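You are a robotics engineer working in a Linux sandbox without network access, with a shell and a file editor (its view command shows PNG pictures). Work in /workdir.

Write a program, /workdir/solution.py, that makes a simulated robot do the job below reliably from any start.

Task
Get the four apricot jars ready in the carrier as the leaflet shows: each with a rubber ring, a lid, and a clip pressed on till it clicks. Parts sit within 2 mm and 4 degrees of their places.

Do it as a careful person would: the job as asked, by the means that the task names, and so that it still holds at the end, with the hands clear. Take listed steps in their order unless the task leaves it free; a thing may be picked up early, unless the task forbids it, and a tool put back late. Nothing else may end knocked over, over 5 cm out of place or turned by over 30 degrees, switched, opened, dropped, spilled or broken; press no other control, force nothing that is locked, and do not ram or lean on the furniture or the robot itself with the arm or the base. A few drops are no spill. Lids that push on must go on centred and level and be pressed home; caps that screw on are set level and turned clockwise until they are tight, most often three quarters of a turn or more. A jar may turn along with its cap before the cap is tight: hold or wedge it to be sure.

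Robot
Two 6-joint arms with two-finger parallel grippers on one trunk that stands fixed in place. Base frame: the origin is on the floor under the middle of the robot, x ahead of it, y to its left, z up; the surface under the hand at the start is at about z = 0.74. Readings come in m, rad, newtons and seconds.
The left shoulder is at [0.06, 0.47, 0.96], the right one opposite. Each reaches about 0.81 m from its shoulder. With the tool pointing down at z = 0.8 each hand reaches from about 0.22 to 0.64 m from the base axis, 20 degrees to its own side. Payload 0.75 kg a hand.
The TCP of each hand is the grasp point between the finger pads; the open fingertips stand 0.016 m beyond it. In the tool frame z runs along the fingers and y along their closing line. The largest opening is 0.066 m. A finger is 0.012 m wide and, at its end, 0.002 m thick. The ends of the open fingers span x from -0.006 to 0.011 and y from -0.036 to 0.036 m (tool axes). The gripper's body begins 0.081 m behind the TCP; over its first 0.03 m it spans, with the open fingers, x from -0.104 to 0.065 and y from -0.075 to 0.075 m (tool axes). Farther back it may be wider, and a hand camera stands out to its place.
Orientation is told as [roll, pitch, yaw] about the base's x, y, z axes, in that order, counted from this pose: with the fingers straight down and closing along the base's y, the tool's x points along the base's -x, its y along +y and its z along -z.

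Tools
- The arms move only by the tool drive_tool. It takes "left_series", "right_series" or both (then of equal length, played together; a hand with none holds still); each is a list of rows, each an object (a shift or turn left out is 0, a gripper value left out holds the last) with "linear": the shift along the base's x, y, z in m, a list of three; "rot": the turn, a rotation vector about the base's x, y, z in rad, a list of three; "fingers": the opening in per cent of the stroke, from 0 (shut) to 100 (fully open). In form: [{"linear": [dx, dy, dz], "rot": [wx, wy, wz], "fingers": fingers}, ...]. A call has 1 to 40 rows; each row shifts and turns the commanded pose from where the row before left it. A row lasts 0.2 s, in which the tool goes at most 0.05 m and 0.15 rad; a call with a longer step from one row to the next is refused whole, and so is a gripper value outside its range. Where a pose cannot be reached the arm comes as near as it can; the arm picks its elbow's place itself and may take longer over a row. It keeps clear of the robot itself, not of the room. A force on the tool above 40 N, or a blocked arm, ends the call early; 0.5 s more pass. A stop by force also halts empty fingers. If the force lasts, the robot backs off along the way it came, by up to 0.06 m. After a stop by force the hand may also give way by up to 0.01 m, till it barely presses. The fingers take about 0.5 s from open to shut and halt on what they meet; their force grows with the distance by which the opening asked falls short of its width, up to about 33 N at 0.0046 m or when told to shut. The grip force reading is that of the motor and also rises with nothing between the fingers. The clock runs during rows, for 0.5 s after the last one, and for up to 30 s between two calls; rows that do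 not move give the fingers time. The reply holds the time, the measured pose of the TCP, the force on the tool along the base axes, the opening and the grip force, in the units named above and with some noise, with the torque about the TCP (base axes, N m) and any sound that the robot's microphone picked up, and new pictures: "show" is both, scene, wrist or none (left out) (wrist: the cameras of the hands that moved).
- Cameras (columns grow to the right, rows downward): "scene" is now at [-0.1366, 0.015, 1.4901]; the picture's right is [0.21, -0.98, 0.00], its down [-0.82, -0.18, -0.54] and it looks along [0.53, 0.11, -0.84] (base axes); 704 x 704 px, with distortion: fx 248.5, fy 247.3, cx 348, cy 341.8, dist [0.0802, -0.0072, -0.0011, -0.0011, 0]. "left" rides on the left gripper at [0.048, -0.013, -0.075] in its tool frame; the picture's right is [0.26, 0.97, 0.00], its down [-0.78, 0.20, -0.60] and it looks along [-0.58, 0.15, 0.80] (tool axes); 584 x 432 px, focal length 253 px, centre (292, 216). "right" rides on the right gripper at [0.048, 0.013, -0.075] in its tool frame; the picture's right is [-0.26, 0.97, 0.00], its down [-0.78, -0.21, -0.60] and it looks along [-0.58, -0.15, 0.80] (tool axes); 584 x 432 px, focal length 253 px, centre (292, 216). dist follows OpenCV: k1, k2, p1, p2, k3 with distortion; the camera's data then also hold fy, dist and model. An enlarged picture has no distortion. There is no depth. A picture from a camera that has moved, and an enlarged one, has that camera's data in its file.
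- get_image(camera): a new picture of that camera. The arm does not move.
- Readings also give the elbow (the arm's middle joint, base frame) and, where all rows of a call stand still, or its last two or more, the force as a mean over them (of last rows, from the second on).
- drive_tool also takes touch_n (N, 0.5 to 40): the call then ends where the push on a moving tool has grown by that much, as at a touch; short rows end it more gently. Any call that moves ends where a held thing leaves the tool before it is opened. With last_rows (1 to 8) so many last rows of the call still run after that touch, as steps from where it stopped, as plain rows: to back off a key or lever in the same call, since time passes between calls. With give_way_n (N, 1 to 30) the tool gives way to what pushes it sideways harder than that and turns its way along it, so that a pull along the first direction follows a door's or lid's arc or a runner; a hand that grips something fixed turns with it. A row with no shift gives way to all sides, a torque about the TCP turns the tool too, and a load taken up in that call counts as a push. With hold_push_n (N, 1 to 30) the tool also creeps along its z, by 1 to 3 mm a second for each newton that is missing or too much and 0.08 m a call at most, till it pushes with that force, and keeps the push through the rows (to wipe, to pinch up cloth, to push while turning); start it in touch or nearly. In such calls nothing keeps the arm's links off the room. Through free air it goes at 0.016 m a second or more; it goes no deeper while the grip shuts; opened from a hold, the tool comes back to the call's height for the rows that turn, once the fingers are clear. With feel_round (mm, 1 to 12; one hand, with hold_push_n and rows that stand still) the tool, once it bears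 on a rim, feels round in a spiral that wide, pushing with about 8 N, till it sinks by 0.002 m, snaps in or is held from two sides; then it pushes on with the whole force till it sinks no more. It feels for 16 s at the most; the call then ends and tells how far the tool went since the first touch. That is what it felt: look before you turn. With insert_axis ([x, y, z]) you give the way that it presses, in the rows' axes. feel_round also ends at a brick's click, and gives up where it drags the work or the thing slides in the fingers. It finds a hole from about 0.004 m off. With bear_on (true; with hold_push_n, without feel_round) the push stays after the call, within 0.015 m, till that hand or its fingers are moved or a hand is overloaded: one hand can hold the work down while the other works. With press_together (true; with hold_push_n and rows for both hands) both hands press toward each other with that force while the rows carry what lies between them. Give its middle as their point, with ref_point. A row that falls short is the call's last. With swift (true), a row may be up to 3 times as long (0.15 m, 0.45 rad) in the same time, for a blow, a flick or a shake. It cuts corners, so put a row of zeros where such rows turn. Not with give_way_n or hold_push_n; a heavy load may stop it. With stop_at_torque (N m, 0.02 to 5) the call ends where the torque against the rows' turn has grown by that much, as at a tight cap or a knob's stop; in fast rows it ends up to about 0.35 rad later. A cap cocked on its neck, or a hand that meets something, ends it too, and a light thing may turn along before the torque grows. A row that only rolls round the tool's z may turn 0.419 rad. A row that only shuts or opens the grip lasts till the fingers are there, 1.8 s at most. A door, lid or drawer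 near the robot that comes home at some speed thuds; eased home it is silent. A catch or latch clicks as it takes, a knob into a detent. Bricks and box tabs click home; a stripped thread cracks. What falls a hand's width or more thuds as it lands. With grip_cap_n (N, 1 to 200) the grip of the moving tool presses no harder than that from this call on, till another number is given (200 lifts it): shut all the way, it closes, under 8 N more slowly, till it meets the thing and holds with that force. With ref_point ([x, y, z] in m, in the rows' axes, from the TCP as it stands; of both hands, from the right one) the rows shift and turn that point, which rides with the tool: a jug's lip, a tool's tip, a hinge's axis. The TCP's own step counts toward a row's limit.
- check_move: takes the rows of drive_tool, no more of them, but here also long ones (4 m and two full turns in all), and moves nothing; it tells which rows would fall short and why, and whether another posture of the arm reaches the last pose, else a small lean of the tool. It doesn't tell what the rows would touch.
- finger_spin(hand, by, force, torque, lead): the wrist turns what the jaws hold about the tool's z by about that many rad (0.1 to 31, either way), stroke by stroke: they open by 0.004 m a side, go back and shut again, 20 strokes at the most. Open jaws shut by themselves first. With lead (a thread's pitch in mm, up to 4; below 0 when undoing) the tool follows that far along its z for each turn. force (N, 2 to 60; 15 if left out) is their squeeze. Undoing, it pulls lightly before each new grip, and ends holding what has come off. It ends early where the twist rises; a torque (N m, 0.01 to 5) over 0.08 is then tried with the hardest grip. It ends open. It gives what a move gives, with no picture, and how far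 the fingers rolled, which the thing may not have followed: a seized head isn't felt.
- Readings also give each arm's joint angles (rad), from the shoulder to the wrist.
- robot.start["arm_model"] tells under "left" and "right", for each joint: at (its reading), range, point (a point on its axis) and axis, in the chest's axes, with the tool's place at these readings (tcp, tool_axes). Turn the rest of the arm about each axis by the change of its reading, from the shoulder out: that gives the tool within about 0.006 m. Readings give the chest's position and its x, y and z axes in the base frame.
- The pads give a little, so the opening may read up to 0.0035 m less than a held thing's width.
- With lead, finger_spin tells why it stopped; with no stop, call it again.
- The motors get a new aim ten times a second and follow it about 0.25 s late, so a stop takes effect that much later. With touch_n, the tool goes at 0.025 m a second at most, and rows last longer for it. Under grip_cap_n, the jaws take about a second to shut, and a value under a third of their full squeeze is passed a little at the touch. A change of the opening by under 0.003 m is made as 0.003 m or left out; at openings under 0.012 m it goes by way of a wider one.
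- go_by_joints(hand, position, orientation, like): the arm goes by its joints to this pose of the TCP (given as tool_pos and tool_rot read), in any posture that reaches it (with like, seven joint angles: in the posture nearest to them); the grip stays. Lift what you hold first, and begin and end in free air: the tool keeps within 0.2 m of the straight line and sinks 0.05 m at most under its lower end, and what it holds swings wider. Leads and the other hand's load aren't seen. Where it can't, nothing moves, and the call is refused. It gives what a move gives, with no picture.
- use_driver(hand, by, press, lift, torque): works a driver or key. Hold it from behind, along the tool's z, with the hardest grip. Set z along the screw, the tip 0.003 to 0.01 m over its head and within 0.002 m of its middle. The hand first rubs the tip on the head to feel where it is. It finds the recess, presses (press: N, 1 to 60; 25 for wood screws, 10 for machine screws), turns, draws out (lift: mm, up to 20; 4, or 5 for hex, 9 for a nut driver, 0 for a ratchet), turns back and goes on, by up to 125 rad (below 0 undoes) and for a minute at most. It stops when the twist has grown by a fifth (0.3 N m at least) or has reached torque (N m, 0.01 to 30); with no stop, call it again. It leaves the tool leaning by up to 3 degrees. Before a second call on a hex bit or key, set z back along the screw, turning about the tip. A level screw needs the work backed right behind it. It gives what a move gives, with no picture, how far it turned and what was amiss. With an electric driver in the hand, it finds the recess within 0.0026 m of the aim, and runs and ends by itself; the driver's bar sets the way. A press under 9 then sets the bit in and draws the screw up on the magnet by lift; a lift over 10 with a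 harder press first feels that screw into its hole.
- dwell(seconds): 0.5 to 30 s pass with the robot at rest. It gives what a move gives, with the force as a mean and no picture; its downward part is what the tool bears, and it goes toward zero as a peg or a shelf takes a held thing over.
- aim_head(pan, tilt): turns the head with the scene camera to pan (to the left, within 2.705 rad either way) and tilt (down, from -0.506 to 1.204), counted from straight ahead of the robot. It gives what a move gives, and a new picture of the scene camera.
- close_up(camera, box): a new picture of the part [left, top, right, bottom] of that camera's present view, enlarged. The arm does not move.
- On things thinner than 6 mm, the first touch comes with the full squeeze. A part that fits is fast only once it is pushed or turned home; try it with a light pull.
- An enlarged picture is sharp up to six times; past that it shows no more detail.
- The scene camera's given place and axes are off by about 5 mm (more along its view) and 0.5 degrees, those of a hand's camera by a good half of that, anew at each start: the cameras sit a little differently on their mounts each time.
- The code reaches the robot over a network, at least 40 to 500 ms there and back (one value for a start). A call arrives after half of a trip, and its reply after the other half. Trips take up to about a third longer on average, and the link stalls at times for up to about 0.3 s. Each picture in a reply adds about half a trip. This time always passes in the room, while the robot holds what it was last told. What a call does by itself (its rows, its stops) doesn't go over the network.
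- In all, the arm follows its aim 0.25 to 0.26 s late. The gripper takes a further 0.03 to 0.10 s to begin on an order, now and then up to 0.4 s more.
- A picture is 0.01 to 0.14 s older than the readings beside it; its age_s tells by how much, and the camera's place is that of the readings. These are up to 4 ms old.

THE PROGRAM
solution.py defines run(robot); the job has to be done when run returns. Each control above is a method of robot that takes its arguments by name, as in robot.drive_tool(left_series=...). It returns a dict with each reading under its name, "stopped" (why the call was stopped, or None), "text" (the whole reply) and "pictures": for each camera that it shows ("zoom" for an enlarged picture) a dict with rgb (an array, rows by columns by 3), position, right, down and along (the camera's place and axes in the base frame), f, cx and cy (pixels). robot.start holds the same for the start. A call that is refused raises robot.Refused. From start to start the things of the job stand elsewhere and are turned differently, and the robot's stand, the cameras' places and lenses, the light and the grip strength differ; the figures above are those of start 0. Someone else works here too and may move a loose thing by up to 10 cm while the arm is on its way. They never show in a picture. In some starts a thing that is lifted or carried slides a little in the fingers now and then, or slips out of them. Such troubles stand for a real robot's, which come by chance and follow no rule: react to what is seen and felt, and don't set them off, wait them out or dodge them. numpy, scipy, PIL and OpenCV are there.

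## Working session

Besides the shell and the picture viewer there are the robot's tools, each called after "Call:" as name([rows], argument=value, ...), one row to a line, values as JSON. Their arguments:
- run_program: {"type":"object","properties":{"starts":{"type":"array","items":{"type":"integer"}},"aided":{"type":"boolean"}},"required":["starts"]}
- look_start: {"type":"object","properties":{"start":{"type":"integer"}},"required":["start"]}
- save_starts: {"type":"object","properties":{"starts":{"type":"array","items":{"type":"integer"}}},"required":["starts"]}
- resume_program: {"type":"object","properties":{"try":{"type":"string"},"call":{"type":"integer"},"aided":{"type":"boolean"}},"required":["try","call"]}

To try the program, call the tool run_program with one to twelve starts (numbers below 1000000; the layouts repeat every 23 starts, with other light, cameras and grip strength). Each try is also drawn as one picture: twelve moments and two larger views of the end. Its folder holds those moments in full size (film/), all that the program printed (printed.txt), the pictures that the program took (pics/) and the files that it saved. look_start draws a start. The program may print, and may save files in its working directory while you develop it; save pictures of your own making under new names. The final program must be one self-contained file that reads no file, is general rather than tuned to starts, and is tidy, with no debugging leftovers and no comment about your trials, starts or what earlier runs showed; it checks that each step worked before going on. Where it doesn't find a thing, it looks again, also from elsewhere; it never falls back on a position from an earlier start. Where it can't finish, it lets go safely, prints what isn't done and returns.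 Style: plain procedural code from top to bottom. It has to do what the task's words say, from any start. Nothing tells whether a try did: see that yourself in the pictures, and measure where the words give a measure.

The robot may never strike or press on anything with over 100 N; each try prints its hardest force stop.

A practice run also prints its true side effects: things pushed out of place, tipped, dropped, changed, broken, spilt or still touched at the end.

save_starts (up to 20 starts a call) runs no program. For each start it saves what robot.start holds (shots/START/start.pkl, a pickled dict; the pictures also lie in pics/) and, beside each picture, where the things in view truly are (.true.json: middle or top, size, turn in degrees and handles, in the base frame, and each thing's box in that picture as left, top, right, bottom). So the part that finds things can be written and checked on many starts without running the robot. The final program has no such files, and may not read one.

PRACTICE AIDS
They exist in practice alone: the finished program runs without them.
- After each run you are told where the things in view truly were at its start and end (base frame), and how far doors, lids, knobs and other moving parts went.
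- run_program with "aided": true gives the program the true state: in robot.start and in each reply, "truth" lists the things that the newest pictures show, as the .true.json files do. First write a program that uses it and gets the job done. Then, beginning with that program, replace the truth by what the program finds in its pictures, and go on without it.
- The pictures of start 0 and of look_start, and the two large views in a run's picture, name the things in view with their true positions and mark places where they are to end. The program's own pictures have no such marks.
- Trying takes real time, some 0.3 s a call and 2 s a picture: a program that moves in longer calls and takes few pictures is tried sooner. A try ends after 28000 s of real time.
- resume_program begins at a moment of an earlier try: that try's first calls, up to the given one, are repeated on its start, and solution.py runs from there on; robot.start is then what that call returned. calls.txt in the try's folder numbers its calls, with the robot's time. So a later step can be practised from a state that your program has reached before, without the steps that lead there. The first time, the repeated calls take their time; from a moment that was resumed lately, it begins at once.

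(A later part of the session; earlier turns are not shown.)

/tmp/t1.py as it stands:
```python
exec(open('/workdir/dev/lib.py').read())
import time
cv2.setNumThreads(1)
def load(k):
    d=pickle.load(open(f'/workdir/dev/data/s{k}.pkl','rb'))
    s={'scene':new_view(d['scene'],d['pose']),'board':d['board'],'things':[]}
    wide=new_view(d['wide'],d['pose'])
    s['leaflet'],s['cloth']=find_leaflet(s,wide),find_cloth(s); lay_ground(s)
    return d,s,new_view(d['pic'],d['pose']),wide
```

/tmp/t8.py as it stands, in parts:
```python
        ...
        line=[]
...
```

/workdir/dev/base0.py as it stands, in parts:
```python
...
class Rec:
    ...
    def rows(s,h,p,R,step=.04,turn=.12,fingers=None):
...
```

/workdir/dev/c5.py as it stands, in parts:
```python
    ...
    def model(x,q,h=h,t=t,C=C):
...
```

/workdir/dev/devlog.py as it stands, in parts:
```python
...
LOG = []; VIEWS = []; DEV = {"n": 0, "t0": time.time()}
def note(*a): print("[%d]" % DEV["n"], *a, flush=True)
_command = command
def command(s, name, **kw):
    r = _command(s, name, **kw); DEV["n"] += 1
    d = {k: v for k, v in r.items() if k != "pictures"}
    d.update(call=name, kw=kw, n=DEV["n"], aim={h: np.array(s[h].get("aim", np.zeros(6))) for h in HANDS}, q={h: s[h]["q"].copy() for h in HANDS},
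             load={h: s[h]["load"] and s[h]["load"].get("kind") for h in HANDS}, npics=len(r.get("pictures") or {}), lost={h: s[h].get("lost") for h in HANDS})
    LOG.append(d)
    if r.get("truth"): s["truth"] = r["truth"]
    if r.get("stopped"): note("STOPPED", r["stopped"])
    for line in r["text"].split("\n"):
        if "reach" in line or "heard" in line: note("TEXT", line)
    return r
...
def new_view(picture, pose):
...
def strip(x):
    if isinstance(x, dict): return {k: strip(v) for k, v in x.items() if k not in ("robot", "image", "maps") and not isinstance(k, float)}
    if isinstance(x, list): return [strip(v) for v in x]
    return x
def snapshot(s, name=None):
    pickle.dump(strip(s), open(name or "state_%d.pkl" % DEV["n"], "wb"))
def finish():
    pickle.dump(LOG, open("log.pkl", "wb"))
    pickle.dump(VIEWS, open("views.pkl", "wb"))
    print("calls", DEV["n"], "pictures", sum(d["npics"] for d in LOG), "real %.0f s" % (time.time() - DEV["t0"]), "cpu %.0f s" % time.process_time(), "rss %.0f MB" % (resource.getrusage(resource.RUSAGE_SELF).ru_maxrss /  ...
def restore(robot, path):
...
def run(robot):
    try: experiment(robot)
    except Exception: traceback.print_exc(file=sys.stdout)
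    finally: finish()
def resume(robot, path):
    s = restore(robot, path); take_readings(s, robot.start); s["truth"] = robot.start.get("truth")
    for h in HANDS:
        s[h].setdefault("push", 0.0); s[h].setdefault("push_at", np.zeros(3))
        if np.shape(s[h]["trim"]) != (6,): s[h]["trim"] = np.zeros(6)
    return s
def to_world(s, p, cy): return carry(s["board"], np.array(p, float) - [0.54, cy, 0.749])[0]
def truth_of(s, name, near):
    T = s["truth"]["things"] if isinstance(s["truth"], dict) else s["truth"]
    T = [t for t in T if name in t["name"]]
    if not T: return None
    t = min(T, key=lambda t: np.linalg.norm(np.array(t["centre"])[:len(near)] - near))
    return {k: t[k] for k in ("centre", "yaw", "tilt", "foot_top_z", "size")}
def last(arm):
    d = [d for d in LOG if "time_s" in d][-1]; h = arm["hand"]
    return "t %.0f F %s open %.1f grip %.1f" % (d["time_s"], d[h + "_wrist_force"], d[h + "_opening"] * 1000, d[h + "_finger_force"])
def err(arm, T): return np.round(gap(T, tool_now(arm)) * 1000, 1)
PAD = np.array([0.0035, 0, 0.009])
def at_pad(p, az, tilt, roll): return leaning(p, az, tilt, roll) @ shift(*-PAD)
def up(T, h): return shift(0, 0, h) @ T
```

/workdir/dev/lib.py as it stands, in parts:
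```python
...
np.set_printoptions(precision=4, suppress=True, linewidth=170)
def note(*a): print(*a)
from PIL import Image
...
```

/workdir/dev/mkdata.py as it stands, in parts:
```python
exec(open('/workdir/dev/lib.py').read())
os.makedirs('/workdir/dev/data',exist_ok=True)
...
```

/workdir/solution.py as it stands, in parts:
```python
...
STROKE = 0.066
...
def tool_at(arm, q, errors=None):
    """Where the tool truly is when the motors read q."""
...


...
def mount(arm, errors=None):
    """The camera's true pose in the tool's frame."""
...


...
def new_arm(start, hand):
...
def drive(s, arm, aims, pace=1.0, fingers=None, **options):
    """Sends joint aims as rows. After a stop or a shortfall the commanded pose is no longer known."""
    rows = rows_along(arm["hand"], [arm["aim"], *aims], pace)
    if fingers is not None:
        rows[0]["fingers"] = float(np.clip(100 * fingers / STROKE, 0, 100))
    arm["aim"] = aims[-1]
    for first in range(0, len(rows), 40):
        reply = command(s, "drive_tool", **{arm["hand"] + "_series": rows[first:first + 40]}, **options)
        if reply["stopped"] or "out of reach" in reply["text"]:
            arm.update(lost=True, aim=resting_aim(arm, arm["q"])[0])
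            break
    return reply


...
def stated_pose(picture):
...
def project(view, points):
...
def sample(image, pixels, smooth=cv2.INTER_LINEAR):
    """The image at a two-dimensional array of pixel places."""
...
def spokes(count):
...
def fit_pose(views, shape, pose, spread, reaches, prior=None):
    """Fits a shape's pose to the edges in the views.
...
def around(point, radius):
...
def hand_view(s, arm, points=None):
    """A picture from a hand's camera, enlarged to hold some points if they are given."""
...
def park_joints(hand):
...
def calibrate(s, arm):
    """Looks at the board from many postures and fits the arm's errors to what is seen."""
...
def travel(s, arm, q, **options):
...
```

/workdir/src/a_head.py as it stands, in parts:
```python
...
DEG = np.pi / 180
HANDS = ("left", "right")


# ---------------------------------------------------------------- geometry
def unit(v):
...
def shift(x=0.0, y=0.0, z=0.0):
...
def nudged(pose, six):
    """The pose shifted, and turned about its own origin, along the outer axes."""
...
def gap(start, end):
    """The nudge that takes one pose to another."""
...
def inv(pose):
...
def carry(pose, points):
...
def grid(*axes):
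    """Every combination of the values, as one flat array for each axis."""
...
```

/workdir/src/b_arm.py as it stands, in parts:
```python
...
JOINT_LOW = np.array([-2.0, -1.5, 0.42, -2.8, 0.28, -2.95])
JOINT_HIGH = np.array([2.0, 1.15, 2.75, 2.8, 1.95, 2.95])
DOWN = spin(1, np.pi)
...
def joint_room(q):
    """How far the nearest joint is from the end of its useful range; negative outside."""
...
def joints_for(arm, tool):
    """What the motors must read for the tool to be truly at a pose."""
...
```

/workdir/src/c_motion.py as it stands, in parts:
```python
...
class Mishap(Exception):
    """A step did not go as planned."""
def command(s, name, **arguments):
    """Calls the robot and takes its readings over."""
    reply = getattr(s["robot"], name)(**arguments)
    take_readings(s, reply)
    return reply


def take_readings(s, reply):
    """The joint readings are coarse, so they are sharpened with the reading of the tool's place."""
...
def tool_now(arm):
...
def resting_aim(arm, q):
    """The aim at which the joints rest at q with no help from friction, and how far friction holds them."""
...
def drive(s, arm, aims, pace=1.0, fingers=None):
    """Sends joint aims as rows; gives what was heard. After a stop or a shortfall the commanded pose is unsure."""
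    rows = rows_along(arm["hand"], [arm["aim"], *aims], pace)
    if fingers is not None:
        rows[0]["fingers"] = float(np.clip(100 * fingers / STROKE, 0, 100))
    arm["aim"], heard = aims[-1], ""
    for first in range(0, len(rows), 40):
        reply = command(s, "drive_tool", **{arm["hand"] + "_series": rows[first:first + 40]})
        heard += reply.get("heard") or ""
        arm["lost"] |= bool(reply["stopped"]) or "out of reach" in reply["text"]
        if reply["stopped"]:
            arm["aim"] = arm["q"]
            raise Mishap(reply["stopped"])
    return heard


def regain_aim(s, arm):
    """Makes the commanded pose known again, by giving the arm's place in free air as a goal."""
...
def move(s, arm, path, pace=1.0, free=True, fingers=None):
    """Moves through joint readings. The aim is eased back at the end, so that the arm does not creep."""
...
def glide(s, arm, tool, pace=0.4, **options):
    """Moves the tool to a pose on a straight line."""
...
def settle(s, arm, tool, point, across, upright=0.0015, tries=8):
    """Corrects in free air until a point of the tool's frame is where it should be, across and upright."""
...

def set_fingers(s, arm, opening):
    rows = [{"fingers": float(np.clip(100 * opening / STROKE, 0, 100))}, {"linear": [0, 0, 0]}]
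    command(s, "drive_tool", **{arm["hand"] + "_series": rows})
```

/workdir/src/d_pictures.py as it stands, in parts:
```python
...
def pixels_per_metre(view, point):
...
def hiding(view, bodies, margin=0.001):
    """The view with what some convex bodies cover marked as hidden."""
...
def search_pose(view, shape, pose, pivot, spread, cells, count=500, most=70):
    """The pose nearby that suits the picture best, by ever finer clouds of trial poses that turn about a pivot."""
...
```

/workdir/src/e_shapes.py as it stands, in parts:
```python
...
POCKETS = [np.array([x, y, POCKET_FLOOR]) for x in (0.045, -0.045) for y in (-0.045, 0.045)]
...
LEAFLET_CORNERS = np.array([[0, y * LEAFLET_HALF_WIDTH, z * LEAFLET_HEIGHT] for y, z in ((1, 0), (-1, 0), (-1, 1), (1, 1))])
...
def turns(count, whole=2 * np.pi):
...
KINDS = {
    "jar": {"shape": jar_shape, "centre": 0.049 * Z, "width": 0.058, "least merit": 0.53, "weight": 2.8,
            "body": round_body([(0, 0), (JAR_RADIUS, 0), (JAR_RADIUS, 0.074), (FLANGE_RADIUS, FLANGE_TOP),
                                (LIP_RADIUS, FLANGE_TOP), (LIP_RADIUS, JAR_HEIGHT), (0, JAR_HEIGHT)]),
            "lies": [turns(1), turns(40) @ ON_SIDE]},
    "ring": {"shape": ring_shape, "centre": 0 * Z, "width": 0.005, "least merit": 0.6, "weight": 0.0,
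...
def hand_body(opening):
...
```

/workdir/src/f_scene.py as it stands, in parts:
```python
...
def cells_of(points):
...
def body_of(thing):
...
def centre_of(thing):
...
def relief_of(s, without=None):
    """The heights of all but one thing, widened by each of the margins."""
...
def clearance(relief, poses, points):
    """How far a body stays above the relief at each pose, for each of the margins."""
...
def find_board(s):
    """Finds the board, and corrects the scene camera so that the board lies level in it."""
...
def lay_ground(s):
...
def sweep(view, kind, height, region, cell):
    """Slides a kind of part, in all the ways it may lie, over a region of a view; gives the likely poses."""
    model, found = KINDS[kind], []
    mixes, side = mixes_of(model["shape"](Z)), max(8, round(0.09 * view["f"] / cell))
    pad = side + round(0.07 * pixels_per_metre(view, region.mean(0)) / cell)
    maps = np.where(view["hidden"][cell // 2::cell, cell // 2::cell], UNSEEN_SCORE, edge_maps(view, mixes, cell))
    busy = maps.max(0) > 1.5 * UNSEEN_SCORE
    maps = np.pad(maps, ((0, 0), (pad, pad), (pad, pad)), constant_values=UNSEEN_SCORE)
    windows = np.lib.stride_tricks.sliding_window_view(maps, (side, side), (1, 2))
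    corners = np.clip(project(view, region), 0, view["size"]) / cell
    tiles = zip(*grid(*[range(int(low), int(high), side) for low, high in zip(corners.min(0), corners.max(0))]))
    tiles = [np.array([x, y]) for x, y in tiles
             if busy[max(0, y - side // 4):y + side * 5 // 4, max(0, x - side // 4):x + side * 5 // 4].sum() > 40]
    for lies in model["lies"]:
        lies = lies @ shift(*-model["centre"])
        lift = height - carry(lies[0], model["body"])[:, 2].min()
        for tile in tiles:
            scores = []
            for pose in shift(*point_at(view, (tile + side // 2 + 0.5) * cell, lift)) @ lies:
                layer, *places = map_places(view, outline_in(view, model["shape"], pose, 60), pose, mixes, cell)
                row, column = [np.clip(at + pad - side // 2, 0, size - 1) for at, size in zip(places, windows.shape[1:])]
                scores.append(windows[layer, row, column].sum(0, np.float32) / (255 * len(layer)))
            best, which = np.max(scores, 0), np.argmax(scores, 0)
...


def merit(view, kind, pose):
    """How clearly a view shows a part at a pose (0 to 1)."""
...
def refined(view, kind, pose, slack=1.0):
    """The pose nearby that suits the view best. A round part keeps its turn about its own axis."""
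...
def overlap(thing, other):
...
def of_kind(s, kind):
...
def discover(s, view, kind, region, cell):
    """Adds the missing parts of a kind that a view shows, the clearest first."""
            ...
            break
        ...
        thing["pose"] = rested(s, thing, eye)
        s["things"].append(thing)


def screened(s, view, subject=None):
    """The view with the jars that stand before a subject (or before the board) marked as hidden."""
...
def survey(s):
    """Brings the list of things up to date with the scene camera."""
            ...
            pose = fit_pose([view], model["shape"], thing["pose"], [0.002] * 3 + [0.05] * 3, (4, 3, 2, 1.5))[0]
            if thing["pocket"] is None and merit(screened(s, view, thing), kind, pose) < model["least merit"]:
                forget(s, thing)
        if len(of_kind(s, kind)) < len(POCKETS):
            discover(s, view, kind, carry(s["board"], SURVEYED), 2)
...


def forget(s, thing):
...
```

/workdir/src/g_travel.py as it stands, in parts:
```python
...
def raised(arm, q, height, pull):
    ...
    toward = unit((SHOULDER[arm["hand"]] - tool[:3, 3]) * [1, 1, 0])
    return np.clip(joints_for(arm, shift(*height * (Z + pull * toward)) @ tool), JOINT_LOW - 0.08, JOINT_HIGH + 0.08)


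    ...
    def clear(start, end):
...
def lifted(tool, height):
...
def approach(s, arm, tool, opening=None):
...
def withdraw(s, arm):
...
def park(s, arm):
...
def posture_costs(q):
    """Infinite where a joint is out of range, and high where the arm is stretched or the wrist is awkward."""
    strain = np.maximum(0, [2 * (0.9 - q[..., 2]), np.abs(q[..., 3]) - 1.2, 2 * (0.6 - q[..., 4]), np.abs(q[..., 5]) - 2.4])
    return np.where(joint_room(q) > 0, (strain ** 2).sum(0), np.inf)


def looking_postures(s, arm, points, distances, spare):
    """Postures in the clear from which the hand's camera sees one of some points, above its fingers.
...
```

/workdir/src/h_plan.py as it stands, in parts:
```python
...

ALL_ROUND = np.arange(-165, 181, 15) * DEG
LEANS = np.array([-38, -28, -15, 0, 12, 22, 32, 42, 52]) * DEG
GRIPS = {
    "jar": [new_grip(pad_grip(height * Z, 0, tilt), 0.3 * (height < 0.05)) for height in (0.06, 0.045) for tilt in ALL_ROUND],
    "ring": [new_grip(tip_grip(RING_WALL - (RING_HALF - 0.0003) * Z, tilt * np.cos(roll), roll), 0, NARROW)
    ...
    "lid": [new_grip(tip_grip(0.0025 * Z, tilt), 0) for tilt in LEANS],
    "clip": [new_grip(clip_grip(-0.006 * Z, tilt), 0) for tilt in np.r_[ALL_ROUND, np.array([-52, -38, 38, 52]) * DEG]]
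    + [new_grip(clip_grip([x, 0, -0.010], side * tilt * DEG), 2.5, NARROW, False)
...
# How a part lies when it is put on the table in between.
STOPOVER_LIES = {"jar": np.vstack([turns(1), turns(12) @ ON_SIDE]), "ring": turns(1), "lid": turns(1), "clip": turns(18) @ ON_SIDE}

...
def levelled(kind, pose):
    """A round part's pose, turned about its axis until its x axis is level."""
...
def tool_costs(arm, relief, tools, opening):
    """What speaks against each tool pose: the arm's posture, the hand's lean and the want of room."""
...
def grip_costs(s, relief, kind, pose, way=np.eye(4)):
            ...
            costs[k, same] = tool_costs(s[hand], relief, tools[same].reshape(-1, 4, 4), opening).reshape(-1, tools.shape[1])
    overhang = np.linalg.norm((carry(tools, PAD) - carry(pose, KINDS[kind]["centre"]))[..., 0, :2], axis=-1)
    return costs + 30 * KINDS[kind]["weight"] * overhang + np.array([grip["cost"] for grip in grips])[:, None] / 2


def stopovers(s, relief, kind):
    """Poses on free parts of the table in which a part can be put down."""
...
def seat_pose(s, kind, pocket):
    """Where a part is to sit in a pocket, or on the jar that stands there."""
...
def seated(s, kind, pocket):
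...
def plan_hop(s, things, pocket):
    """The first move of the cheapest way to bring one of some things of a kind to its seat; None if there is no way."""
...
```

```bash
cd /workdir; sed -i 's/(carry(tools, PAD) - carry(pose/(carry(tools, PAD[None]) - carry(pose/' src/h_plan.py; wc -l src/*; python3 /tmp/t8.py $(seq 0 11) > /tmp/o1 2>&1 & python3 /tmp/t8.py $(seq 12 22) > /tmp/o2 2>&1; wait; cat /tmp/o1 /tmp/o2
```

```text
   78 src/a_head.py
   79 src/b_arm.py
  122 src/c_motion.py
  290 src/d_pictures.py
  184 src/e_shapes.py
  266 src/f_scene.py
  160 src/g_travel.py
  141 src/h_plan.py
 1320 total
0 l45:0.5 l29:0.1 l29:0.1 l30:1.7 | r37:0.5 r51:1.4 r21:0.2 r38:0.5 | r24:0.9 r51:1.8 r21:0.6 r37:0.9 | r37:1.3 l29:1.4 l10:2.5 l49:6.3 2s
1 l59:1.8 l29:0.3 l30:0.4 FAIL[(226, 271, 19)] | r27:0.3 r41:0.7 r11:0.2 r27:0.3 | r27:0.7 r41:1.1 r11:0.6 r28:0.1 | l1:6.6>r45:3.6 l44:3.8 l38:4.7>r45:1.1 r14:5.5 4s
2 l29:0.4 l30:0.1 l30:1.4 FAIL[(231, 268, 19)] | r41:0.7 r11:3.2>l21:0.2 r28:0.3 r41:1.0 | r41:1.2 r0:3.6>l21:0.6 r27:0.7 r41:0.8 | l38:1.4 l45:1.6 l1:4.1>l45:1.1 r45:4.8>l45:1.1 4s
3 l44:0.5 l30:0.1 l29:0.1 l45:1.2 | r31:0.4 r51:1.2 r21:0.2 r37:0.4 | r23:0.8 r36:1.4 r21:0.6 r37:0.9 | r44:1.2 l37:1.3 l39:1.4 l14:1.2 1s
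4 l0:3.1>r30:0.1 l44:0.5 l44:0.5 l46:6.7>l45:1.2 | r31:0.3 r41:0.8 r12:0.2 r32:0.3 | r31:0.7 r31:1.2 r11:0.6 r31:0.7 | r37:1.0 l36:1.3 l1:4.1>r45:1.1 l29:0.7 4s
5 l44:0.5 l29:0.1 l30:0.1 l47:1.8 | r31:0.4 r51:1.2 r21:0.2 r37:0.4 | r22:0.8 r51:1.7 r21:0.6 r37:0.9 | r44:3.7 l44:4.2 l16:2.5 l15:2.9 2s
6 l44:0.6 l29:0.1 l29:0.1 l15:0.0 | r37:0.4 r51:1.3 r21:0.2 r37:0.4 | r24:0.9 r51:1.7 r21:0.6 r37:0.9 | r14:4.2>r38:1.2 l30:1.4 l38:1.1 l35:1.5 2s
7 l44:0.6 l30:0.1 l29:0.1 l45:1.2 | r31:0.4 r51:1.2 r21:0.2 r32:0.4 | r24:0.8 r51:1.7 r21:0.6 r42:0.4 | r45:1.2 l30:0.9 l44:1.1 l46:3.1 1s
8 l44:0.6 l29:0.1 l29:0.1 l33:2.1 | r37:0.5 r51:1.5 r21:0.2 r37:0.5 | r37:0.9 r51:1.9 r21:0.6 r37:0.9 | r14:4.2>r38:1.2 l29:0.9 l19:5.4>r45:1.1 FAIL[(-144, 292, 5)] 3s
9 l29:0.1 l14:0.0 l14:0.0 l15:0.0 | r14:3.3>l28:0.3 r28:3.3>l14:0.2 r41:0.6 FAIL[(105, -164, 10)] | l43:1.5 r0:3.6>l11:0.6 r41:1.0 r21:3.5>l42:0.4 | l45:1.1 l43:1.3 l0:4.1>l45:1.1 none 3s
10 l45:0.5 l29:0.1 l29:0.1 l44:5.8>l45:1.2 | r31:0.3 r51:1.1 r14:0.2 r31:0.3 | r19:0.7 r32:1.2 r14:0.6 r32:0.8 | l1:4.1>r45:1.1 l29:0.8 l37:2.8 r18:4.4>l45:1.1 3s
11 l44:0.6 l30:0.1 l45:1.2 FAIL[(230, 285, 19)] | r31:0.4 r51:1.3 r21:0.2 r37:0.4 | r28:0.4 r51:1.7 r21:0.6 r37:0.3 | r41:1.7 l38:0.9 l12:2.4 l22:3.0 2s
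12 l44:0.5 l29:0.1 l30:0.1 l14:0.0 | r41:0.8 r22:3.3>l28:0.2 r31:0.3 r51:1.1 | r41:1.3 r0:3.7>l27:0.7 r31:0.7 r45:1.6 | l52:3.0 l45:4.1 l28:2.0 r3:4.1>l45:1.1 3s
13 l44:0.5 l29:0.1 l29:0.1 FAIL[(228, 253, 19)] | r31:0.4 r51:1.2 r21:0.2 r31:0.4 | r31:0.8 r51:1.7 r21:0.6 r31:0.3 | l2:4.2>r45:1.2 l30:0.8 r11:3.1 l2:4.7>l45:1.1 4s
14 l59:1.7 l29:0.2 l30:0.3 l14:0.0 | r27:0.3 r41:0.6 r11:0.2 r27:0.2 | r13:0.7 r41:1.0 r11:0.6 r41:0.5 | l0:4.1>r45:1.1 l37:1.2 l13:4.7>r45:1.1 l38:4.0 3s
15 l59:1.8 l29:0.4 l44:0.5 l28:0.1 | r27:0.3 r41:0.6 r11:0.2 r27:0.3 | r27:0.7 r41:1.0 r11:0.6 r27:0.7 | r30:1.5 l33:1.1 l1:5.6>r14:2.6 l36:2.9 2s
16 l59:1.9 l29:0.2 l30:0.3 l45:1.2 | r27:0.3 r41:0.6 r11:0.2 r27:0.2 | r27:0.7 r41:1.0 r41:0.4 r27:0.7 | r30:3.4 l30:4.2 l2:4.7>r45:1.1 l16:3.1 3s
17 l45:0.5 l29:0.1 l45:1.2 l45:6.5>l45:1.2 | r37:0.5 r51:1.4 r21:0.2 r37:0.5 | r26:0.8 r35:1.5 r21:0.6 r37:0.9 | r30:1.4 l32:1.6 l30:2.0 l45:7.0>l45:1.1 3s
18 l59:1.9 l30:0.2 l29:0.3 l15:0.0 | r27:0.3 r41:0.6 r11:0.2 r21:0.2 | r27:0.7 r41:1.0 r11:0.6 r21:0.7 | r41:1.1 l37:1.2 l10:4.3>r45:1.1 l31:2.0 2s
19 l29:0.1 l14:0.0 l32:2.0 l44:5.9>l45:1.2 | r51:1.4 r14:3.2>l14:0.2 r38:0.5 r52:4.1>l0:0.2 | l39:0.9 r1:3.6>l11:0.6 r37:0.9 r11:3.6>l0:0.6 | l44:1.2 l43:1.9 l49:7.5>l14:2.6 l0:8.4>>l14:2.9 4s
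20 l0:3.1>r29:0.1 l44:0.6 l45:0.7 l29:0.1 | r21:0.2 r37:0.4 r0:0.2 r22:0.2 | r21:0.6 r22:0.8 r41:0.4 r41:0.4 | r30:0.8 l4:4.2>r38:1.2 r49:4.5 l15:5.5 4s
21 l0:3.0>r14:0.0 l44:0.6 l45:0.6 l45:1.2 | r21:0.2 r31:0.3 r0:0.2 r14:0.2 | r21:0.6 r31:0.8 r0:0.6 r4:0.6 | r49:1.6 l30:4.3>r45:1.1 l38:4.7>r45:1.1 none 4s
22 l29:0.1 l14:0.0 l14:0.0 l31:1.5 | r41:0.7 r0:3.2>l14:0.2 r28:0.3 r52:1.1 | r41:1.1 r0:3.6>l42:0.6 r27:0.7 r42:1.5 | l36:1.7 l1:4.1>l45:1.1 r37:3.5 l1:6.3>l14:2.7 3s
```

```bash
cd /workdir; cat > /tmp/t9.py <<'E'
exec(open('/tmp/t1.py').read())
for k,kind,xy,hand in ((1,'jar',(226,271),'left'),(2,'jar',(231,268),'left'),(9,'ring',(105,-164),'right'),(8,'clip',(-144,292),'left')):
    s=pickle.load(open(f'/workdir/dev/data/state{k}.pkl','rb'))
    th=min(of_kind(s,kind),key=lambda x:np.linalg.norm(carry(inv(s['board']),centre_of(x))[0][:2]*1000-xy))
    s['things']=[x for x in s['things'] if x is th or x['kind']!='jar']
    R=relief_of(s,th); print(k,kind,s['board'][:3,3],'axes z',th['pose'][2,:3],'rest',clearance(s['ground'][...,None],th['pose'][None],KINDS[kind]['body']))
    n=0
    for gi,g in enumerate(GRIPS[kind]):
        T=levelled(kind,th['pose'])@SPINS[kind]@g['tool']; q=joints_for(s[hand],T); room=joint_room(q)
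        body=hand_body(g['opening']); c=clearance(R,T,body)
        for j in np.flatnonzero((room>0)&(T[:,2,2]<-0.25)&(abs(T[:,2,1])<0.5)):
            w=carry(T[j],body); dz=w[:,2]-R[cells_of(w)][:,0]
            if n<7 and c[j,0]>-0.012: print('  g',gi,'v',j,'tilt %.0f'%np.degrees(np.arccos(-T[j,2,2])),'q',np.round(q[j],2),'clr',np.round(c[j]*1000,1),'at',np.round(body[dz.argmin()]*1000)); n+=1
E
python3 /tmp/t9.py
```

```text
1 jar [ 0.539  -0.0217  0.7468] axes z [ 0.0002  0.9999 -0.0116] rest [[-0.0005]]
2 jar [0.5449 0.0692 0.734 ] axes z [-0.0005  0.9999 -0.0124] rest [[-0.0008]]
9 ring [0.5433 0.1278 0.7396] axes z [-0.0108 -0.0059  0.9999] rest [[-0.0004]]
8 clip [0.545  0.0276 0.7455] axes z [-0.0012  0.0147 -0.9999] rest [[-0.0004]]
  g 20 v 1 tilt 44 q [-0.44  0.98  1.23  0.05  1.7   0.05] clr [-10.4 -10.4 -14. ] at [-12.  46. -16.]
  g 21 v 1 tilt 29 q [-0.43  0.79  1.51  0.03  1.36  0.06] clr [ 2.7 -3.4 -8.7] at [-15.  50. -25.]
  g 22 v 1 tilt 14 q [-0.42  0.61  1.77  0.02  1.    0.07] clr [ 6.6  6.6 -2.6] at [-2. 35. 16.]
  g 23 v 1 tilt 1 q [-0.41  0.48  2.01 -0.    0.63  0.1 ] clr [ 7.5  7.5 -1.5] at [ 9. 35. 16.]
```

```bash
cd /workdir; python3 - <<'E'
p='src/b_arm.py'; t=open(p).read()
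t=t.replace("JOINT_HIGH = np.array([2.0, 1.15, 2.75, 2.8, 1.95, 2.95])","JOINT_HIGH = np.array([2.0, 1.2, 2.75, 2.8, 1.95, 2.95])")
open(p,'w').write(t)
p='src/g_travel.py'; t=open(p).read()
t=t.replace("strain = np.maximum(0, [2 * (0.9 - q[..., 2]),","strain = np.maximum(0, [8 * (q[..., 1] - 1.08), 2 * (0.9 - q[..., 2]),")
t=t.replace("JOINT_LOW - 0.08, JOINT_HIGH + 0.08)","JOINT_LOW - 0.02, JOINT_HIGH + 0.02)")
open(p,'w').write(t)
p='src/h_plan.py'; t=open(p).read()
t=t.replace("ALL_ROUND = np.arange(-165, 181, 15) * DEG","ALL_ROUND = np.r_[-165:181:15, 38, 52, 128, 142, -38, -52, -128, -142] * DEG")
t=t.replace("[-38, -28, -15, 0, 12, 22, 32, 42, 52]","[-38, -28, -15, 0, 12, 22, 30, 37, 43, 48, 53]")
t=t.replace('0.3 * (height < 0.05)) for height in (0.06, 0.045) for','cost) for height, cost in ((0.06, 0), (0.045, 0.3), (0.026, 1))\n            for')
t=t.replace("for tilt in np.r_[ALL_ROUND, np.array([-52, -38, 38, 52]) * DEG]]","for tilt in ALL_ROUND]")
t=t.replace('"clip": turns(18) @ ON_SIDE}','\n                 "clip": np.vstack([turns(18) @ ON_SIDE, turns(3, np.pi) @ UPSIDE_DOWN])}')
open(p,'w').write(t)
E
python3 /tmp/t8.py $(seq 0 11) > /tmp/o1 2>&1 & python3 /tmp/t8.py $(seq 12 22) > /tmp/o2 2>&1; wait; cat /tmp/o1 /tmp/o2 | grep -E "FAIL|^(1|2|8|9|11|13|19) "
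```

```text
1 l51:1.6 l37:0.3 l38:0.3 l51:7.0>l45:1.2 | r29:0.3 r42:0.7 r11:0.2 r27:0.3 | r29:0.7 r42:1.1 r11:0.6 r28:0.7 | l1:6.6>r45:3.6 l44:3.8 l51:4.2 r14:5.5 6s
2 l37:0.3 l30:0.1 l30:1.5 l46:7.9>l45:1.2 | r42:0.7 r11:3.2>l21:0.2 r29:0.3 r47:0.9 | r42:1.1 r0:3.6>l21:0.6 r29:0.7 r47:1.3 | l45:1.6 l30:0.7 l1:4.1>l45:1.1 r45:4.8>l45:1.1 5s
8 l44:0.6 l29:0.1 l29:0.1 l33:2.2 | r36:0.4 r52:1.5 r21:0.2 r36:0.5 | r36:0.9 r52:2.0 r21:0.6 r36:0.9 | r14:4.2>r38:1.2 l29:0.9 l19:5.4>r45:1.1 l0:8.2>l45:4.6>l45:1.1 5s
9 l29:0.1 l14:0.0 l14:0.0 l15:0.0 | r52:2.3 r28:3.3>l14:0.2 r36:0.5 r47:4.8>l0:0.2 | l44:1.6 r0:3.6>l11:0.6 r36:1.0 r21:3.5>l43:0.4 | l45:1.1 l43:1.3 l0:4.1>l45:1.1 none 3s
11 l44:0.6 l30:0.1 l45:1.2 l51:6.9>l45:1.2 | r36:0.4 r52:1.3 r21:0.2 r36:0.4 | r29:0.4 r52:1.8 r21:0.6 r36:0.8 | r41:1.7 l38:0.9 l12:2.4 l22:3.0 3s
13 l37:0.4 l29:0.1 l29:0.1 l46:8.6>l45:1.2 | r36:0.4 r47:1.1 r22:0.2 r36:0.4 | r36:0.8 r47:1.5 r21:0.6 r42:0.4 | l32:2.0 l30:0.8 r11:3.1 l2:4.7>l45:1.1 4s
19 l29:0.1 l14:0.0 l40:1.8 l37:5.5>l45:1.2 | r52:1.5 r14:3.2>l14:0.2 r37:0.5 r43:4.1>l0:0.2 | l39:0.9 r1:3.6>l11:0.6 r36:0.9 r11:3.6>l0:0.6 | l44:1.2 l43:1.9 l49:7.5>l14:2.6 l0:8.4>>l14:2.9 6s
```

```bash
cd /workdir; python3 - <<'E'
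p='src/c_motion.py'; t=open(p).read()
t=t.replace("    take_readings(s, reply)\n    return reply","    take_readings(s, reply)\n    s[\"heard\"] += reply.get(\"heard\") or \"\"\n    return reply")
t=t.replace("Sends joint aims as rows; gives what was heard. After","Sends joint aims as rows. After").replace('arm["aim"], heard = aims[-1], ""','arm["aim"] = aims[-1]').replace('        heard += reply.get("heard") or ""\n','').replace("    return heard\n","")
t=t.replace('''def set_fingers''','''def bear_down(s, arm, q, force):
    """Holds a posture while pressing down with a force, or bearing one where it is negative."""
    arm["push"] = force
    drive(s, arm, [resting_aim(arm, q)[0]] * 2, 0.2)


def set_fingers''')
open(p,'w').write(t)
p='src/f_scene.py'; t=open(p).read()
t=t.replace(".sum() > 40]",".sum() > 0.7 * side]")
t=t.replace('''            if thing["pocket"] is None and merit(screened(s, view, thing), kind, pose) < model["least merit"]:
                forget(s, thing)
''','''            open_view = screened(s, view, thing)
            covered = sample(open_view["hidden"], project(view, body_of(thing)[None, ::9]), cv2.INTER_NEAREST).mean()
            if thing["pocket"] is None and covered < 0.5 and merit(open_view, kind, pose) < model["least merit"]:
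                note("gone", kind, where(s, thing), merit(open_view, kind, pose))
                forget(s, thing)
''')
t=t.replace('''        s["things"].append(thing)
''','''        s["things"].append(thing)
        note("found", kind, where(s, thing), round(max(merits), 2), quiet=not s.get("ready"))
''')
open(p,'w').write(t)
p='src/e_shapes.py'; t=open(p).read()
for k,m in (('0.058',0.06),('0.005',0.033),('0.053',0.033),('0.061',0.037)):
    t=t.replace('"width": %s,'%k,'"size": %s, "width": %s,'%(m,k))
open(p,'w').write(t)
E
cat > src/i_work.py <<'E'


# ---------------------------------------------------------------- measuring from close by

def look_at(s, arm, point, size, subject=None, then=None):
    """A close view from a hand's camera of what lies within a distance of a point."""
    q, gaze = looking_postures(s, arm, point[None], 0.075 + 2 * size + np.array([0, 0.04, 0.09]), 0.01)
    if not len(q):
        raise Mishap("the %s arm cannot look there" % arm["hand"])
    eyes = (tool_at(arm, q) @ mount(arm))[:, :3, 3]
    marks = point + 0.6 * min(size, 0.04) * spokes(6)
    rays = marks[:, None] + np.linspace(0.2, 1, 14)[:, None] * (eyes[:, None, None] - marks[:, None])
    blocked = (rays[..., 2] < relief_of(s, subject)[cells_of(rays)][..., 0]).any(2).mean(1)
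    costs = (posture_costs(q) + 8 * blocked + 25 * (gaze[:, 2] + 0.87) ** 2 + 10 * np.linalg.norm(eyes - point, axis=1)
             + 0.15 * np.abs(q - (arm["q"] if then is None else then)).sum(1))
    travel(s, arm, q[costs.argmin()], STROKE)
    return hand_view(s, arm, around(point, size + 0.012))


def measured(view, kind, guesses, slack):
    """The pose near one of some guesses that suits a view best, and its merit.

    A round part that seems to lie nearly level is taken as level, unless that suits the view less well.
    """
    pose = max((refined(view, kind, guess, slack) for guess in guesses), key=lambda pose: merit(view, kind, pose))
    best, axis = merit(view, kind, pose), pose[:3, 2]
    true_axis = unit(axis * ([0, 0, 1] if abs(axis[2]) > 0.7 else [1, 1, 0]))
    if kind != "clip" and axis @ true_axis > np.cos(6 * DEG):
        level = nudged(pose, np.r_[0, 0, 0, np.cross(axis, true_axis)])
        level = fit_pose([view], KINDS[kind]["shape"], level, [0.003] * 3 + [1e-4, 1e-4, 0.05], (5, 3, 2, 1.5, 1.5))[0]
        if merit(view, kind, level) > best - 0.04:
            return level, max(best, merit(view, kind, level))
    return pose, best


def remeasure(s, view, thing, widely):
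    """Measures a thing in a close view, also trying other ways to lie if asked; False if it is not there."""
    kind, view, guesses = thing["kind"], screened(s, view, thing), [thing["pose"]]
    if widely:
        cell = max(2, round(0.0013 * pixels_per_metre(view, centre_of(thing))))
        others = sweep(view, kind, body_of(thing)[:, 2].min(), around(centre_of(thing), 0.014), cell)
        guesses += [pose for pose in others if overlap(thing, {"kind": kind, "pose": pose})][:6]
    pose, quality = measured(view, kind, guesses, 1.5 if widely else 1)
    note("see", kind, "%.2f" % quality, "moved", mm(centre_of(dict(thing, pose=pose)) - centre_of(thing)), vs(s, dict(thing, pose=pose)), shot(view, kind, pose))
    if quality > 0.42:
        thing["pose"] = pose
    return quality > 0.42


def measure_hold(s, arm, view):
    """Measures how the hand holds its load."""
    kind = arm["load"]["kind"]
    guess = view["tool"] @ arm["hold"]
    pose = max((refined(view, kind, guess, slack) for slack in (0.7, 2.5)), key=lambda pose: merit(view, kind, pose))
    note("hold", kind, "%.2f" % merit(view, kind, pose), mm(gap(arm["hold"], inv(view["tool"]) @ pose)), vs(s, dict(arm["load"], pose=pose)), shot(view, kind, pose))
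    if merit(view, kind, pose) < 0.38:
        raise Mishap("the %s is not seen in the hand" % kind)
    arm["hold"] = inv(view["tool"]) @ pose


def measure_jar(s, view, jar):
    """Measures where a jar stands in its pocket, as this view has it."""
    on_top = [thing for thing in s["things"] if thing["pocket"] == jar["pocket"] and thing["kind"] in ("lid", "clip")]
    view = hiding(screened(s, view, jar), [body_of(thing)[::9] for thing in on_top])
    spread = np.array([0.0015, 0.0015, 0.0006, 1e-3, 1e-3, 1e-4])
    cell = max(2, round(0.001 * pixels_per_metre(view, centre_of(jar))))
    pose = search_pose(view, jar_shape, jar["pose"], centre_of(jar), spread, (cell, (cell + 1) // 2, 1))
    pose, _, share, hits = fit_pose([view], jar_shape, pose, spread, (3, 2, 1.5), jar["pose"])
    note("base %.2f" % share, hits, mm(pose[:3, 3] - jar["pose"][:3, 3]), vs(s, dict(jar, pose=pose)), shot(view, "jar", pose))
    if share < 0.35 or hits < 25:
        raise Mishap("the jar is not seen in its pocket")
    return pose


def search_around(s, kind):
    """Looks over the table with the hands' cameras until a missing part of a kind is found."""
    x, y = grid((-0.2, -0.07, 0.06, 0.19), np.arange(-0.4, 0.5, 0.16))
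    points = carry(s["board"], np.c_[x, y, 0 * x])
    for point in sorted(points, key=lambda point: np.linalg.norm(point - s["last seen"])):
        arm = s["left" if point[1] > 0 else "right"]
        use_only(s, arm)
        view = look_at(s, arm, point, 0.11)
        view = hiding(view, [carry(s["leaflet"], LEAFLET_CORNERS)] + [body_of(thing)[::9] for thing in s["things"]])
        known = len(s["things"])
        discover(s, view, kind, around(point, 0.13), 3)
        if len(s["things"]) > known:
            return


def use_only(s, arm):
    for hand in HANDS:
        if s[hand] is not arm:
            park(s, s[hand])


# ---------------------------------------------------------------- taking and setting down

def gripping(arm, kind):
    return -0.0045 < arm["opening"] - KINDS[kind]["width"] < 0.004 or (kind == "clip" and 0.0002 < arm["opening"] < 0.003)


def pick(s, plan):
    """Takes a thing with a planned grip and lifts it clear."""
    arm, thing, grip = plan["arm"], plan["thing"], plan["grip"]
    kind, relative = thing["kind"], inv(thing["pose"]) @ plan["tool"]
    hover = body_of(thing)[:, 2].max() + 0.005 - carry(plan["tool"], hand_body(grip["opening"])[:16])[:, 2].min()
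    approach(s, arm, lifted(plan["tool"], hover), grip["opening"])
    if not remeasure(s, hand_view(s, arm, around(centre_of(thing), KINDS[kind]["size"] + 0.004)), thing, False):
        forget(s, thing)
        raise Mishap("the %s is no longer there" % kind)
    tool = thing["pose"] @ relative
    if np.linalg.norm(gap(plan["tool"], tool) * [1, 1, 1, 0.03, 0.03, 0.03]) > 0.006:
        raise Mishap("the %s has moved" % kind)
    thing["failed"][plan["choice"]] += 2
    settle(s, arm, lifted(tool, hover), PAD, 0.0006, 0.002)
    glide(s, arm, lifted(tool, 0.004), free=False)
    settle(s, arm, lifted(tool, 0.004), PAD, 0.001, tries=2)
    glide(s, arm, lifted(tool, -0.001 * (kind == "ring")), free=False)
    note("at grip", mm(gap(tool, tool_now(arm))))
    set_fingers(s, arm, 0)
    note("shut", last(arm), mm(gap(tool, tool_now(arm))))
    if not gripping(arm, kind):
        set_fingers(s, arm, grip["opening"])
        raise Mishap("the fingers missed the " + kind)
    hold = inv(grip["tool"])
    arm.update(load=thing, hold=hold, push=-KINDS[kind]["weight"], push_at=carry(hold, KINDS[kind]["centre"])[0],
               release=min(grip["opening"], STROKE - 0.0001))
    withdraw(s, arm)


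def way_down(kind, goal, pocket):
    """The poses by which a part comes to its goal, for each of its versions."""
    versions = (levelled(kind, goal) @ SPINS[kind])[:, None]
    return shift(0, 0, [0.02, 0.006, 0.0005]) @ versions if pocket is None else versions @ WAYS_ON[kind]


def way_costs(s, arm, relief, ways):
    return tool_costs(arm, relief, ways[:, -1] @ inv(arm["hold"]), arm["release"])


def deliver(s, arm, goal, pocket):
    """Sets the load down at a goal: its seat in a pocket, or a place on the table."""
    thing = arm["load"]
    kind, ways = thing["kind"], way_down(thing["kind"], goal, pocket)
    relief = relief_of(s, thing)
    way = ways[way_costs(s, arm, relief, ways).argmin()]
    approach(s, arm, way[0] @ inv(arm["hold"]))
    if not gripping(arm, kind):
        raise Mishap("the %s has slipped out" % kind)
    jar = None if pocket is None else seated(s, "jar", pocket)
    centre = carry(way[0], KINDS[kind]["centre"])[0]
    view = hand_view(s, arm, np.vstack([around(centre, KINDS[kind]["size"] + 0.004)]
                                       + [around(jar["pose"][:3, 3] + 0.08 * Z, 0.033) for jar in [jar] if jar]))
    measure_hold(s, arm, view)
    if jar:
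        thing["pose"] = view["tool"] @ arm["hold"]
        held = [body_of(thing)[::9]] * (kind != "ring")
        way = shift(*measure_jar(s, hiding(view, held), jar)[:3, 3] - jar["pose"][:3, 3]) @ way
    if np.isinf(way_costs(s, arm, relief, lifted(way[-1], np.array([0.002]))[None] if False else shift(0, 0, 0.002) @ way[None])[0]):
        note("COST INF")
    tools, point = way @ inv(arm["hold"]), arm["hold"][:3, 3]
    s["heard"] = ""
    settle(s, arm, tools[0], point, 0.0006, 0.002)
    glide(s, arm, tools[1])
    settle(s, arm, tools[1], point, 0.0004)
    glide(s, arm, tools[2], free=False)
    note("at goal", mm(carry(tool_now(arm), point)[0] - way[-1][:3, 3]), mm(gap(tools[2], tool_now(arm))[3:]), last(arm))
    if kind == "clip" and pocket is not None:
        press_home(s, arm, shift(0, 0, -0.001) @ tools[2])
    bear_down(s, arm, arm["q"], 0)
    thing.update(pose=way[-1] if pocket is None else way[-1] @ inv(WAYS_ON[kind][-1]), failed=0 * thing["failed"])
    set_fingers(s, arm, arm["release"])
    arm["load"] = None
    withdraw(s, arm)


def press_home(s, arm, tool):
    """Presses a held clip down, harder and harder, until it snaps."""
    arm["push_at"] = arm["hold"][:3, 3]
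    for force in (3, 6, 10, 14, 18, 22, 26, 30):
        if "snap" not in s["heard"]:
            bear_down(s, arm, joints_for(arm, tool), force)
            note("press", force, mm(carry(tool_now(arm), arm["push_at"])[0] - carry(tool, arm["push_at"])[0]), last(arm), quiet="snap" not in s["heard"] and force < 22)


def check_seat(s, arm, thing, pocket):
    """Looks whether a part sits in its place, and enters it there if so."""
    kind = thing["kind"]
    view = look_at(s, arm, centre_of(thing), KINDS[kind]["size"] + 0.015, thing)
    if not remeasure(s, view, thing, False) and not remeasure(s, view, thing, True):
        forget(s, thing)
        raise Mishap("the %s is not where it was put" % kind)
    thing["pocket"] = pocket
    if kind == "jar":
        board = fit_pose([screened(s, view)], board_shape, s["board"], [0.002] * 3 + [0.003] * 3, (6, 4, 3, 2, 1.5))
        note("board", mm(gap(s["board"], board[0])), board[2:], shot(screened(s, view), "board", board[0]))
        seat = carry(board[0], POCKETS[pocket])[0]
    else:
        seat = measure_jar(s, view, seated(s, "jar", pocket))[:3, 3] + SEATS[kind] * Z
    miss = thing["pose"][:3, 3] - seat
    lean, turn = np.arccos(min(1, thing["pose"][2, 2])), np.arcsin(abs(thing["pose"][:3, 0] @ s["board"][:3, 0])) * (kind == "clip")
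    note("SEAT", kind, pocket, mm(miss), "lean %.1f turn %.1f" % (lean / DEG, turn / DEG), s["heard"], "TRUE", true_seat(s, kind, pocket))
    thing["pose"][:3, 3] = seat_pose(s, kind, pocket)[:3, 3] + miss
    if np.hypot(*miss[:2]) > 0.0025 or abs(miss[2]) > 0.0025 or max(lean, turn) > 5 * DEG:
        thing["pocket"] = None
        raise Mishap("the %s does not sit right" % kind)


def set_aside(s, arm):
    """Puts the load on the table."""
    withdraw(s, arm)
    kind, relief = arm["load"]["kind"], relief_of(s, arm["load"])
    deliver(s, arm, min(stopovers(s, relief, kind), key=lambda goal: way_costs(s, arm, relief, way_down(kind, goal, None)).min()), None)


def recover(s, arm):
    """Leaves an arm empty and in the clear after a mishap."""
    thing = arm["load"]
    if thing is not None and gripping(arm, thing["kind"]):
        arm["push"] = -KINDS[thing["kind"]]["weight"]
        return set_aside(s, arm)
    if thing is not None:
        s["last seen"] = tool_now(arm)[:3, 3]
        arm.update(load=None, push=0.0)
        forget(s, thing)
    withdraw(s, arm)


# ---------------------------------------------------------------- the job

def next_plan(s, kind, pocket):
    """Finds the parts of a kind, measures the handiest from close by, and plans its next move."""
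    use_only(s, None)
    survey(s)
    loose = [thing for thing in of_kind(s, kind) if thing["pocket"] is None]
    if not loose:
        s["mirages"] = []
        search_around(s, kind)
        loose = [thing for thing in of_kind(s, kind) if thing["pocket"] is None]
    if not loose:
        raise Mishap("no %s is found" % kind)
    in_the_way = [thing for thing in loose if overlap(thing, {"kind": kind, "pose": seat_pose(s, kind, pocket)})]
    plan = plan_hop(s, in_the_way or loose, pocket)
    thing = plan["thing"] if plan else loose[0]
    arm = plan["arm"] if plan else s["left" if centre_of(thing)[1] > 0 else "right"]
    use_only(s, arm)
    s["last seen"] = centre_of(thing)
    view = look_at(s, arm, centre_of(thing), KINDS[kind]["size"], thing, plan and joints_for(arm, plan["tool"]))
    if not remeasure(s, view, thing, True):
        forget(s, thing)
        s["mirages"].append(thing)
        raise Mishap("the %s is not where it seemed to be" % kind)
    plan = plan_hop(s, [thing], pocket)
    if plan is None:
        raise Mishap("no grip reaches the " + kind)
    return plan


def bring(s, kind, pocket):
    """Brings a part of a kind to its seat in a pocket."""
    for _ in range(10):
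        try:
            for hand in HANDS:
                if s[hand]["load"] is not None or s[hand]["doubt"] > 1:
                    recover(s, s[hand])
            plan = next_plan(s, kind, pocket)
            arm = plan["arm"]
            note("PLAN", kind, pocket, where(s, plan["thing"]), arm["hand"], plan["choice"][1:], "tilt %.0f cost %.1f" % (np.arccos(-plan["tool"][2, 2]) / DEG, plan["cost"]),
                 "seat" if plan["pocket"] is not None else where(s, dict(plan["thing"], pose=plan["goal"])))
            use_only(s, arm)
            pick(s, plan)
            deliver(s, arm, plan["goal"], plan["pocket"])
            if plan["pocket"] is not None:
                check_seat(s, arm, plan["thing"], pocket)
                return True
        except Mishap as mishap:
            print("Trying again:", mishap)
            for hand in HANDS:
                recover(s, s[hand])
    return False


def begin(robot):
    s = {"robot": robot, "heard": "", "things": [], "mirages": []}
    s["scene"] = new_view(robot.start["pictures"]["scene"], stated_pose(robot.start["pictures"]["scene"]))
    for hand in HANDS:
        s[hand] = dict(new_arm(robot.start, hand), lens=new_view(robot.start["pictures"][hand], np.eye(4)))
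    take_readings(s, robot.start)
    for hand in HANDS:
        regain_aim(s, s[hand])
        move(s, s[hand], [park_joints(hand)])
    return s


def prepare(s):
    if not find_board(s):
        raise Mishap("the carrier is not found")
    s["last seen"] = s["board"][:3, 3]
    survey(s)
    for hand in HANDS:
        if not (calibrate(s, s[hand], 14) or calibrate(s, s[hand], 24)):
            raise Mishap("the %s arm could not be calibrated" % hand)
        s[hand]["doubt"] = 0.005
        park(s, s[hand])
E
python3 - <<'E'
p='/workdir/dev/devlog.py'; t=open(p).read()
t=t.replace('def note(*a): print("[%d]" % DEV["n"], *a, flush=True)','def note(*a, quiet=False):\n    if not quiet: print("[%d]" % DEV["n"], *a, file=NOTES, flush=True)\nNOTES = open("notes.txt", "w")\n_print = print\ndef print(*a, **k):\n    _print(*a, **k)\n    if "file" not in k: _print("[%d] PRINT" % DEV["n"], *a, file=NOTES, flush=True)')
t=t.replace('''    if r.get("truth"): s["truth"] = r["truth"]''','''    if r.get("truth"): s["truth"] = r["truth"]; d.pop("truth")
    d.pop("text"); DEV["s"] = s''')
t=t.replace('''if k not in ("robot", "image", "maps") and not isinstance(k, float)}''','''if k not in ("robot", "image", "maps")}''')
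t=t.replace('''    pickle.dump(strip(s), open(name or "state_%d.pkl" % DEV["n"], "wb"))''','''    light = lambda v: {k: x for k, x in v.items() if k not in ("image", "maps", "hidden")}
    c = {k: v for k, v in s.items() if k not in ("robot", "ground")}; c["scene"] = light(s["scene"])
    for h in HANDS: c[h] = dict(s[h], lens=light(s[h]["lens"]))
    pickle.dump(c, open(name or "state_%d.pkl" % DEV["n"], "wb"))''')
a=t.index("def resume"); 
t=t[:a]+'''def resume(robot, path):
    s = restore(robot, path); take_readings(s, robot.start); s["truth"] = robot.start.get("truth"); lay_ground(s)
    DEV["n"] = int(path.split("_")[-1][:-4])
    return s
NAMES = {"jar": "apricot", "ring": "ring", "lid": "lid", "clip": "clip"}
def mm(v): return "(" + " ".join("%.1f" % (1000 * x) for x in v) + ")"
def where(s, thing):
    p = inv(s["board"]) @ thing["pose"]; c = carry(p, KINDS[thing["kind"]]["centre"])[0] * 1000
    return "@%.0f,%.0f,%.0f t%.0f" % (*c, np.arccos(np.clip(p[2, 2], -1, 1)) / DEG)
def truths(s):
    T = s.get("truth") or []
    T = T["things"] if isinstance(T, dict) else T
    for t in T:
        if "carrier" in t["name"]: DEV["origin"] = np.array(t["centre"]) - [0, 0, 0.015]
    return T
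def nearest_true(s, kind, place):
    T = [t for t in truths(s) if NAMES[kind] in t["name"]]
    if not T or "origin" not in DEV: return None, None
    t = min(T, key=lambda t: np.linalg.norm(np.array(t["centre"]) - DEV["origin"] - place))
    return t, np.array(t["centre"]) - DEV["origin"] - place
TRUE_CENTRE = {"jar": 0.049, "ring": 0, "lid": 0.0052, "clip": -0.0066}
def vs(s, thing):
    p = inv(s["board"]) @ thing["pose"]
    t, e = nearest_true(s, thing["kind"], carry(p, TRUE_CENTRE[thing["kind"]] * Z)[0])
    if t is None or np.linalg.norm(e) > 0.04: return "err ?"
    return "err " + mm(-e) + " tilt %.0f/%.0f" % (np.arccos(np.clip(p[2, 2], -1, 1)) / DEG, t["tilt"])
def true_seat(s, kind, pocket):
    t, e = nearest_true(s, kind, POCKETS[pocket] + (SEATS[kind] + TRUE_CENTRE[kind]) * Z)
    return "?" if t is None or np.linalg.norm(e) > 0.05 else mm(e) + " tilt %.0f yaw %.0f" % (t["tilt"], t["yaw"])
SHOTS = []
def shot(view, kind, pose):
    SHOTS.append(dict(n=view["call"], kind=kind, pose=pose.copy(), cam=view["pose"], tool=view.get("tool"), hidden=np.packbits(view["hidden"]), size=view["size"],
                      board=DEV["s"]["board"], truth=truths(DEV["s"]), origin=DEV.get("origin"), q=view.get("q")))
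    return ""
def last(arm):
    d = [d for d in LOG if "time_s" in d][-1]; h = arm["hand"]
    return "F %s open %.1f" % (np.round(d[h + "_wrist_force"]), d[h + "_opening"] * 1000)
def err(arm, T): return np.round(gap(T, tool_now(arm)) * 1000, 1)
'''
t=t.replace('''    pickle.dump(VIEWS, open("views.pkl", "wb"))''','''    pickle.dump(VIEWS, open("views.pkl", "wb")); pickle.dump(SHOTS, open("shots.pkl", "wb"))''')
t=t.replace("traceback.print_exc(file=sys.stdout)","print(traceback.format_exc())")
open(p,'w').write(t)
p='/workdir/dev/lib.py'; t=open(p).read()
t=t.replace("def note(*a): print(*a)","def note(*a,quiet=False): pass\nwhere=vs=shot=mm=lambda *a:''")
open(p,'w').write(t)
p='/workdir/src/a_head.py'; t=open(p).read()
t=t.replace('HANDS = ("left", "right")\n','HANDS = ("left", "right")\ncv2.setNumThreads(1)\n')
open(p,'w').write(t)
E
cat > dev/full.py <<'E'
def whole(s, kinds=None):
    for kind in kinds or KINDS:
        for pocket in range(len(POCKETS)):
            if seated(s, kind, pocket) is None:
                if not bring(s, kind, pocket):
                    print("GAVE UP", kind, pocket); return
                snapshot(s); note("snapshot")
    use_only(s, None)
    print("DONE")
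E
cat > dev/y1.py <<'E'
def experiment(robot):
    s = begin(robot); prepare(s); s["ready"] = True; snapshot(s); note("snapshot")
    whole(s)
E
bash dev/mk.sh full.py y1.py && wc -l solution.py
```

```text
1733 solution.py
```

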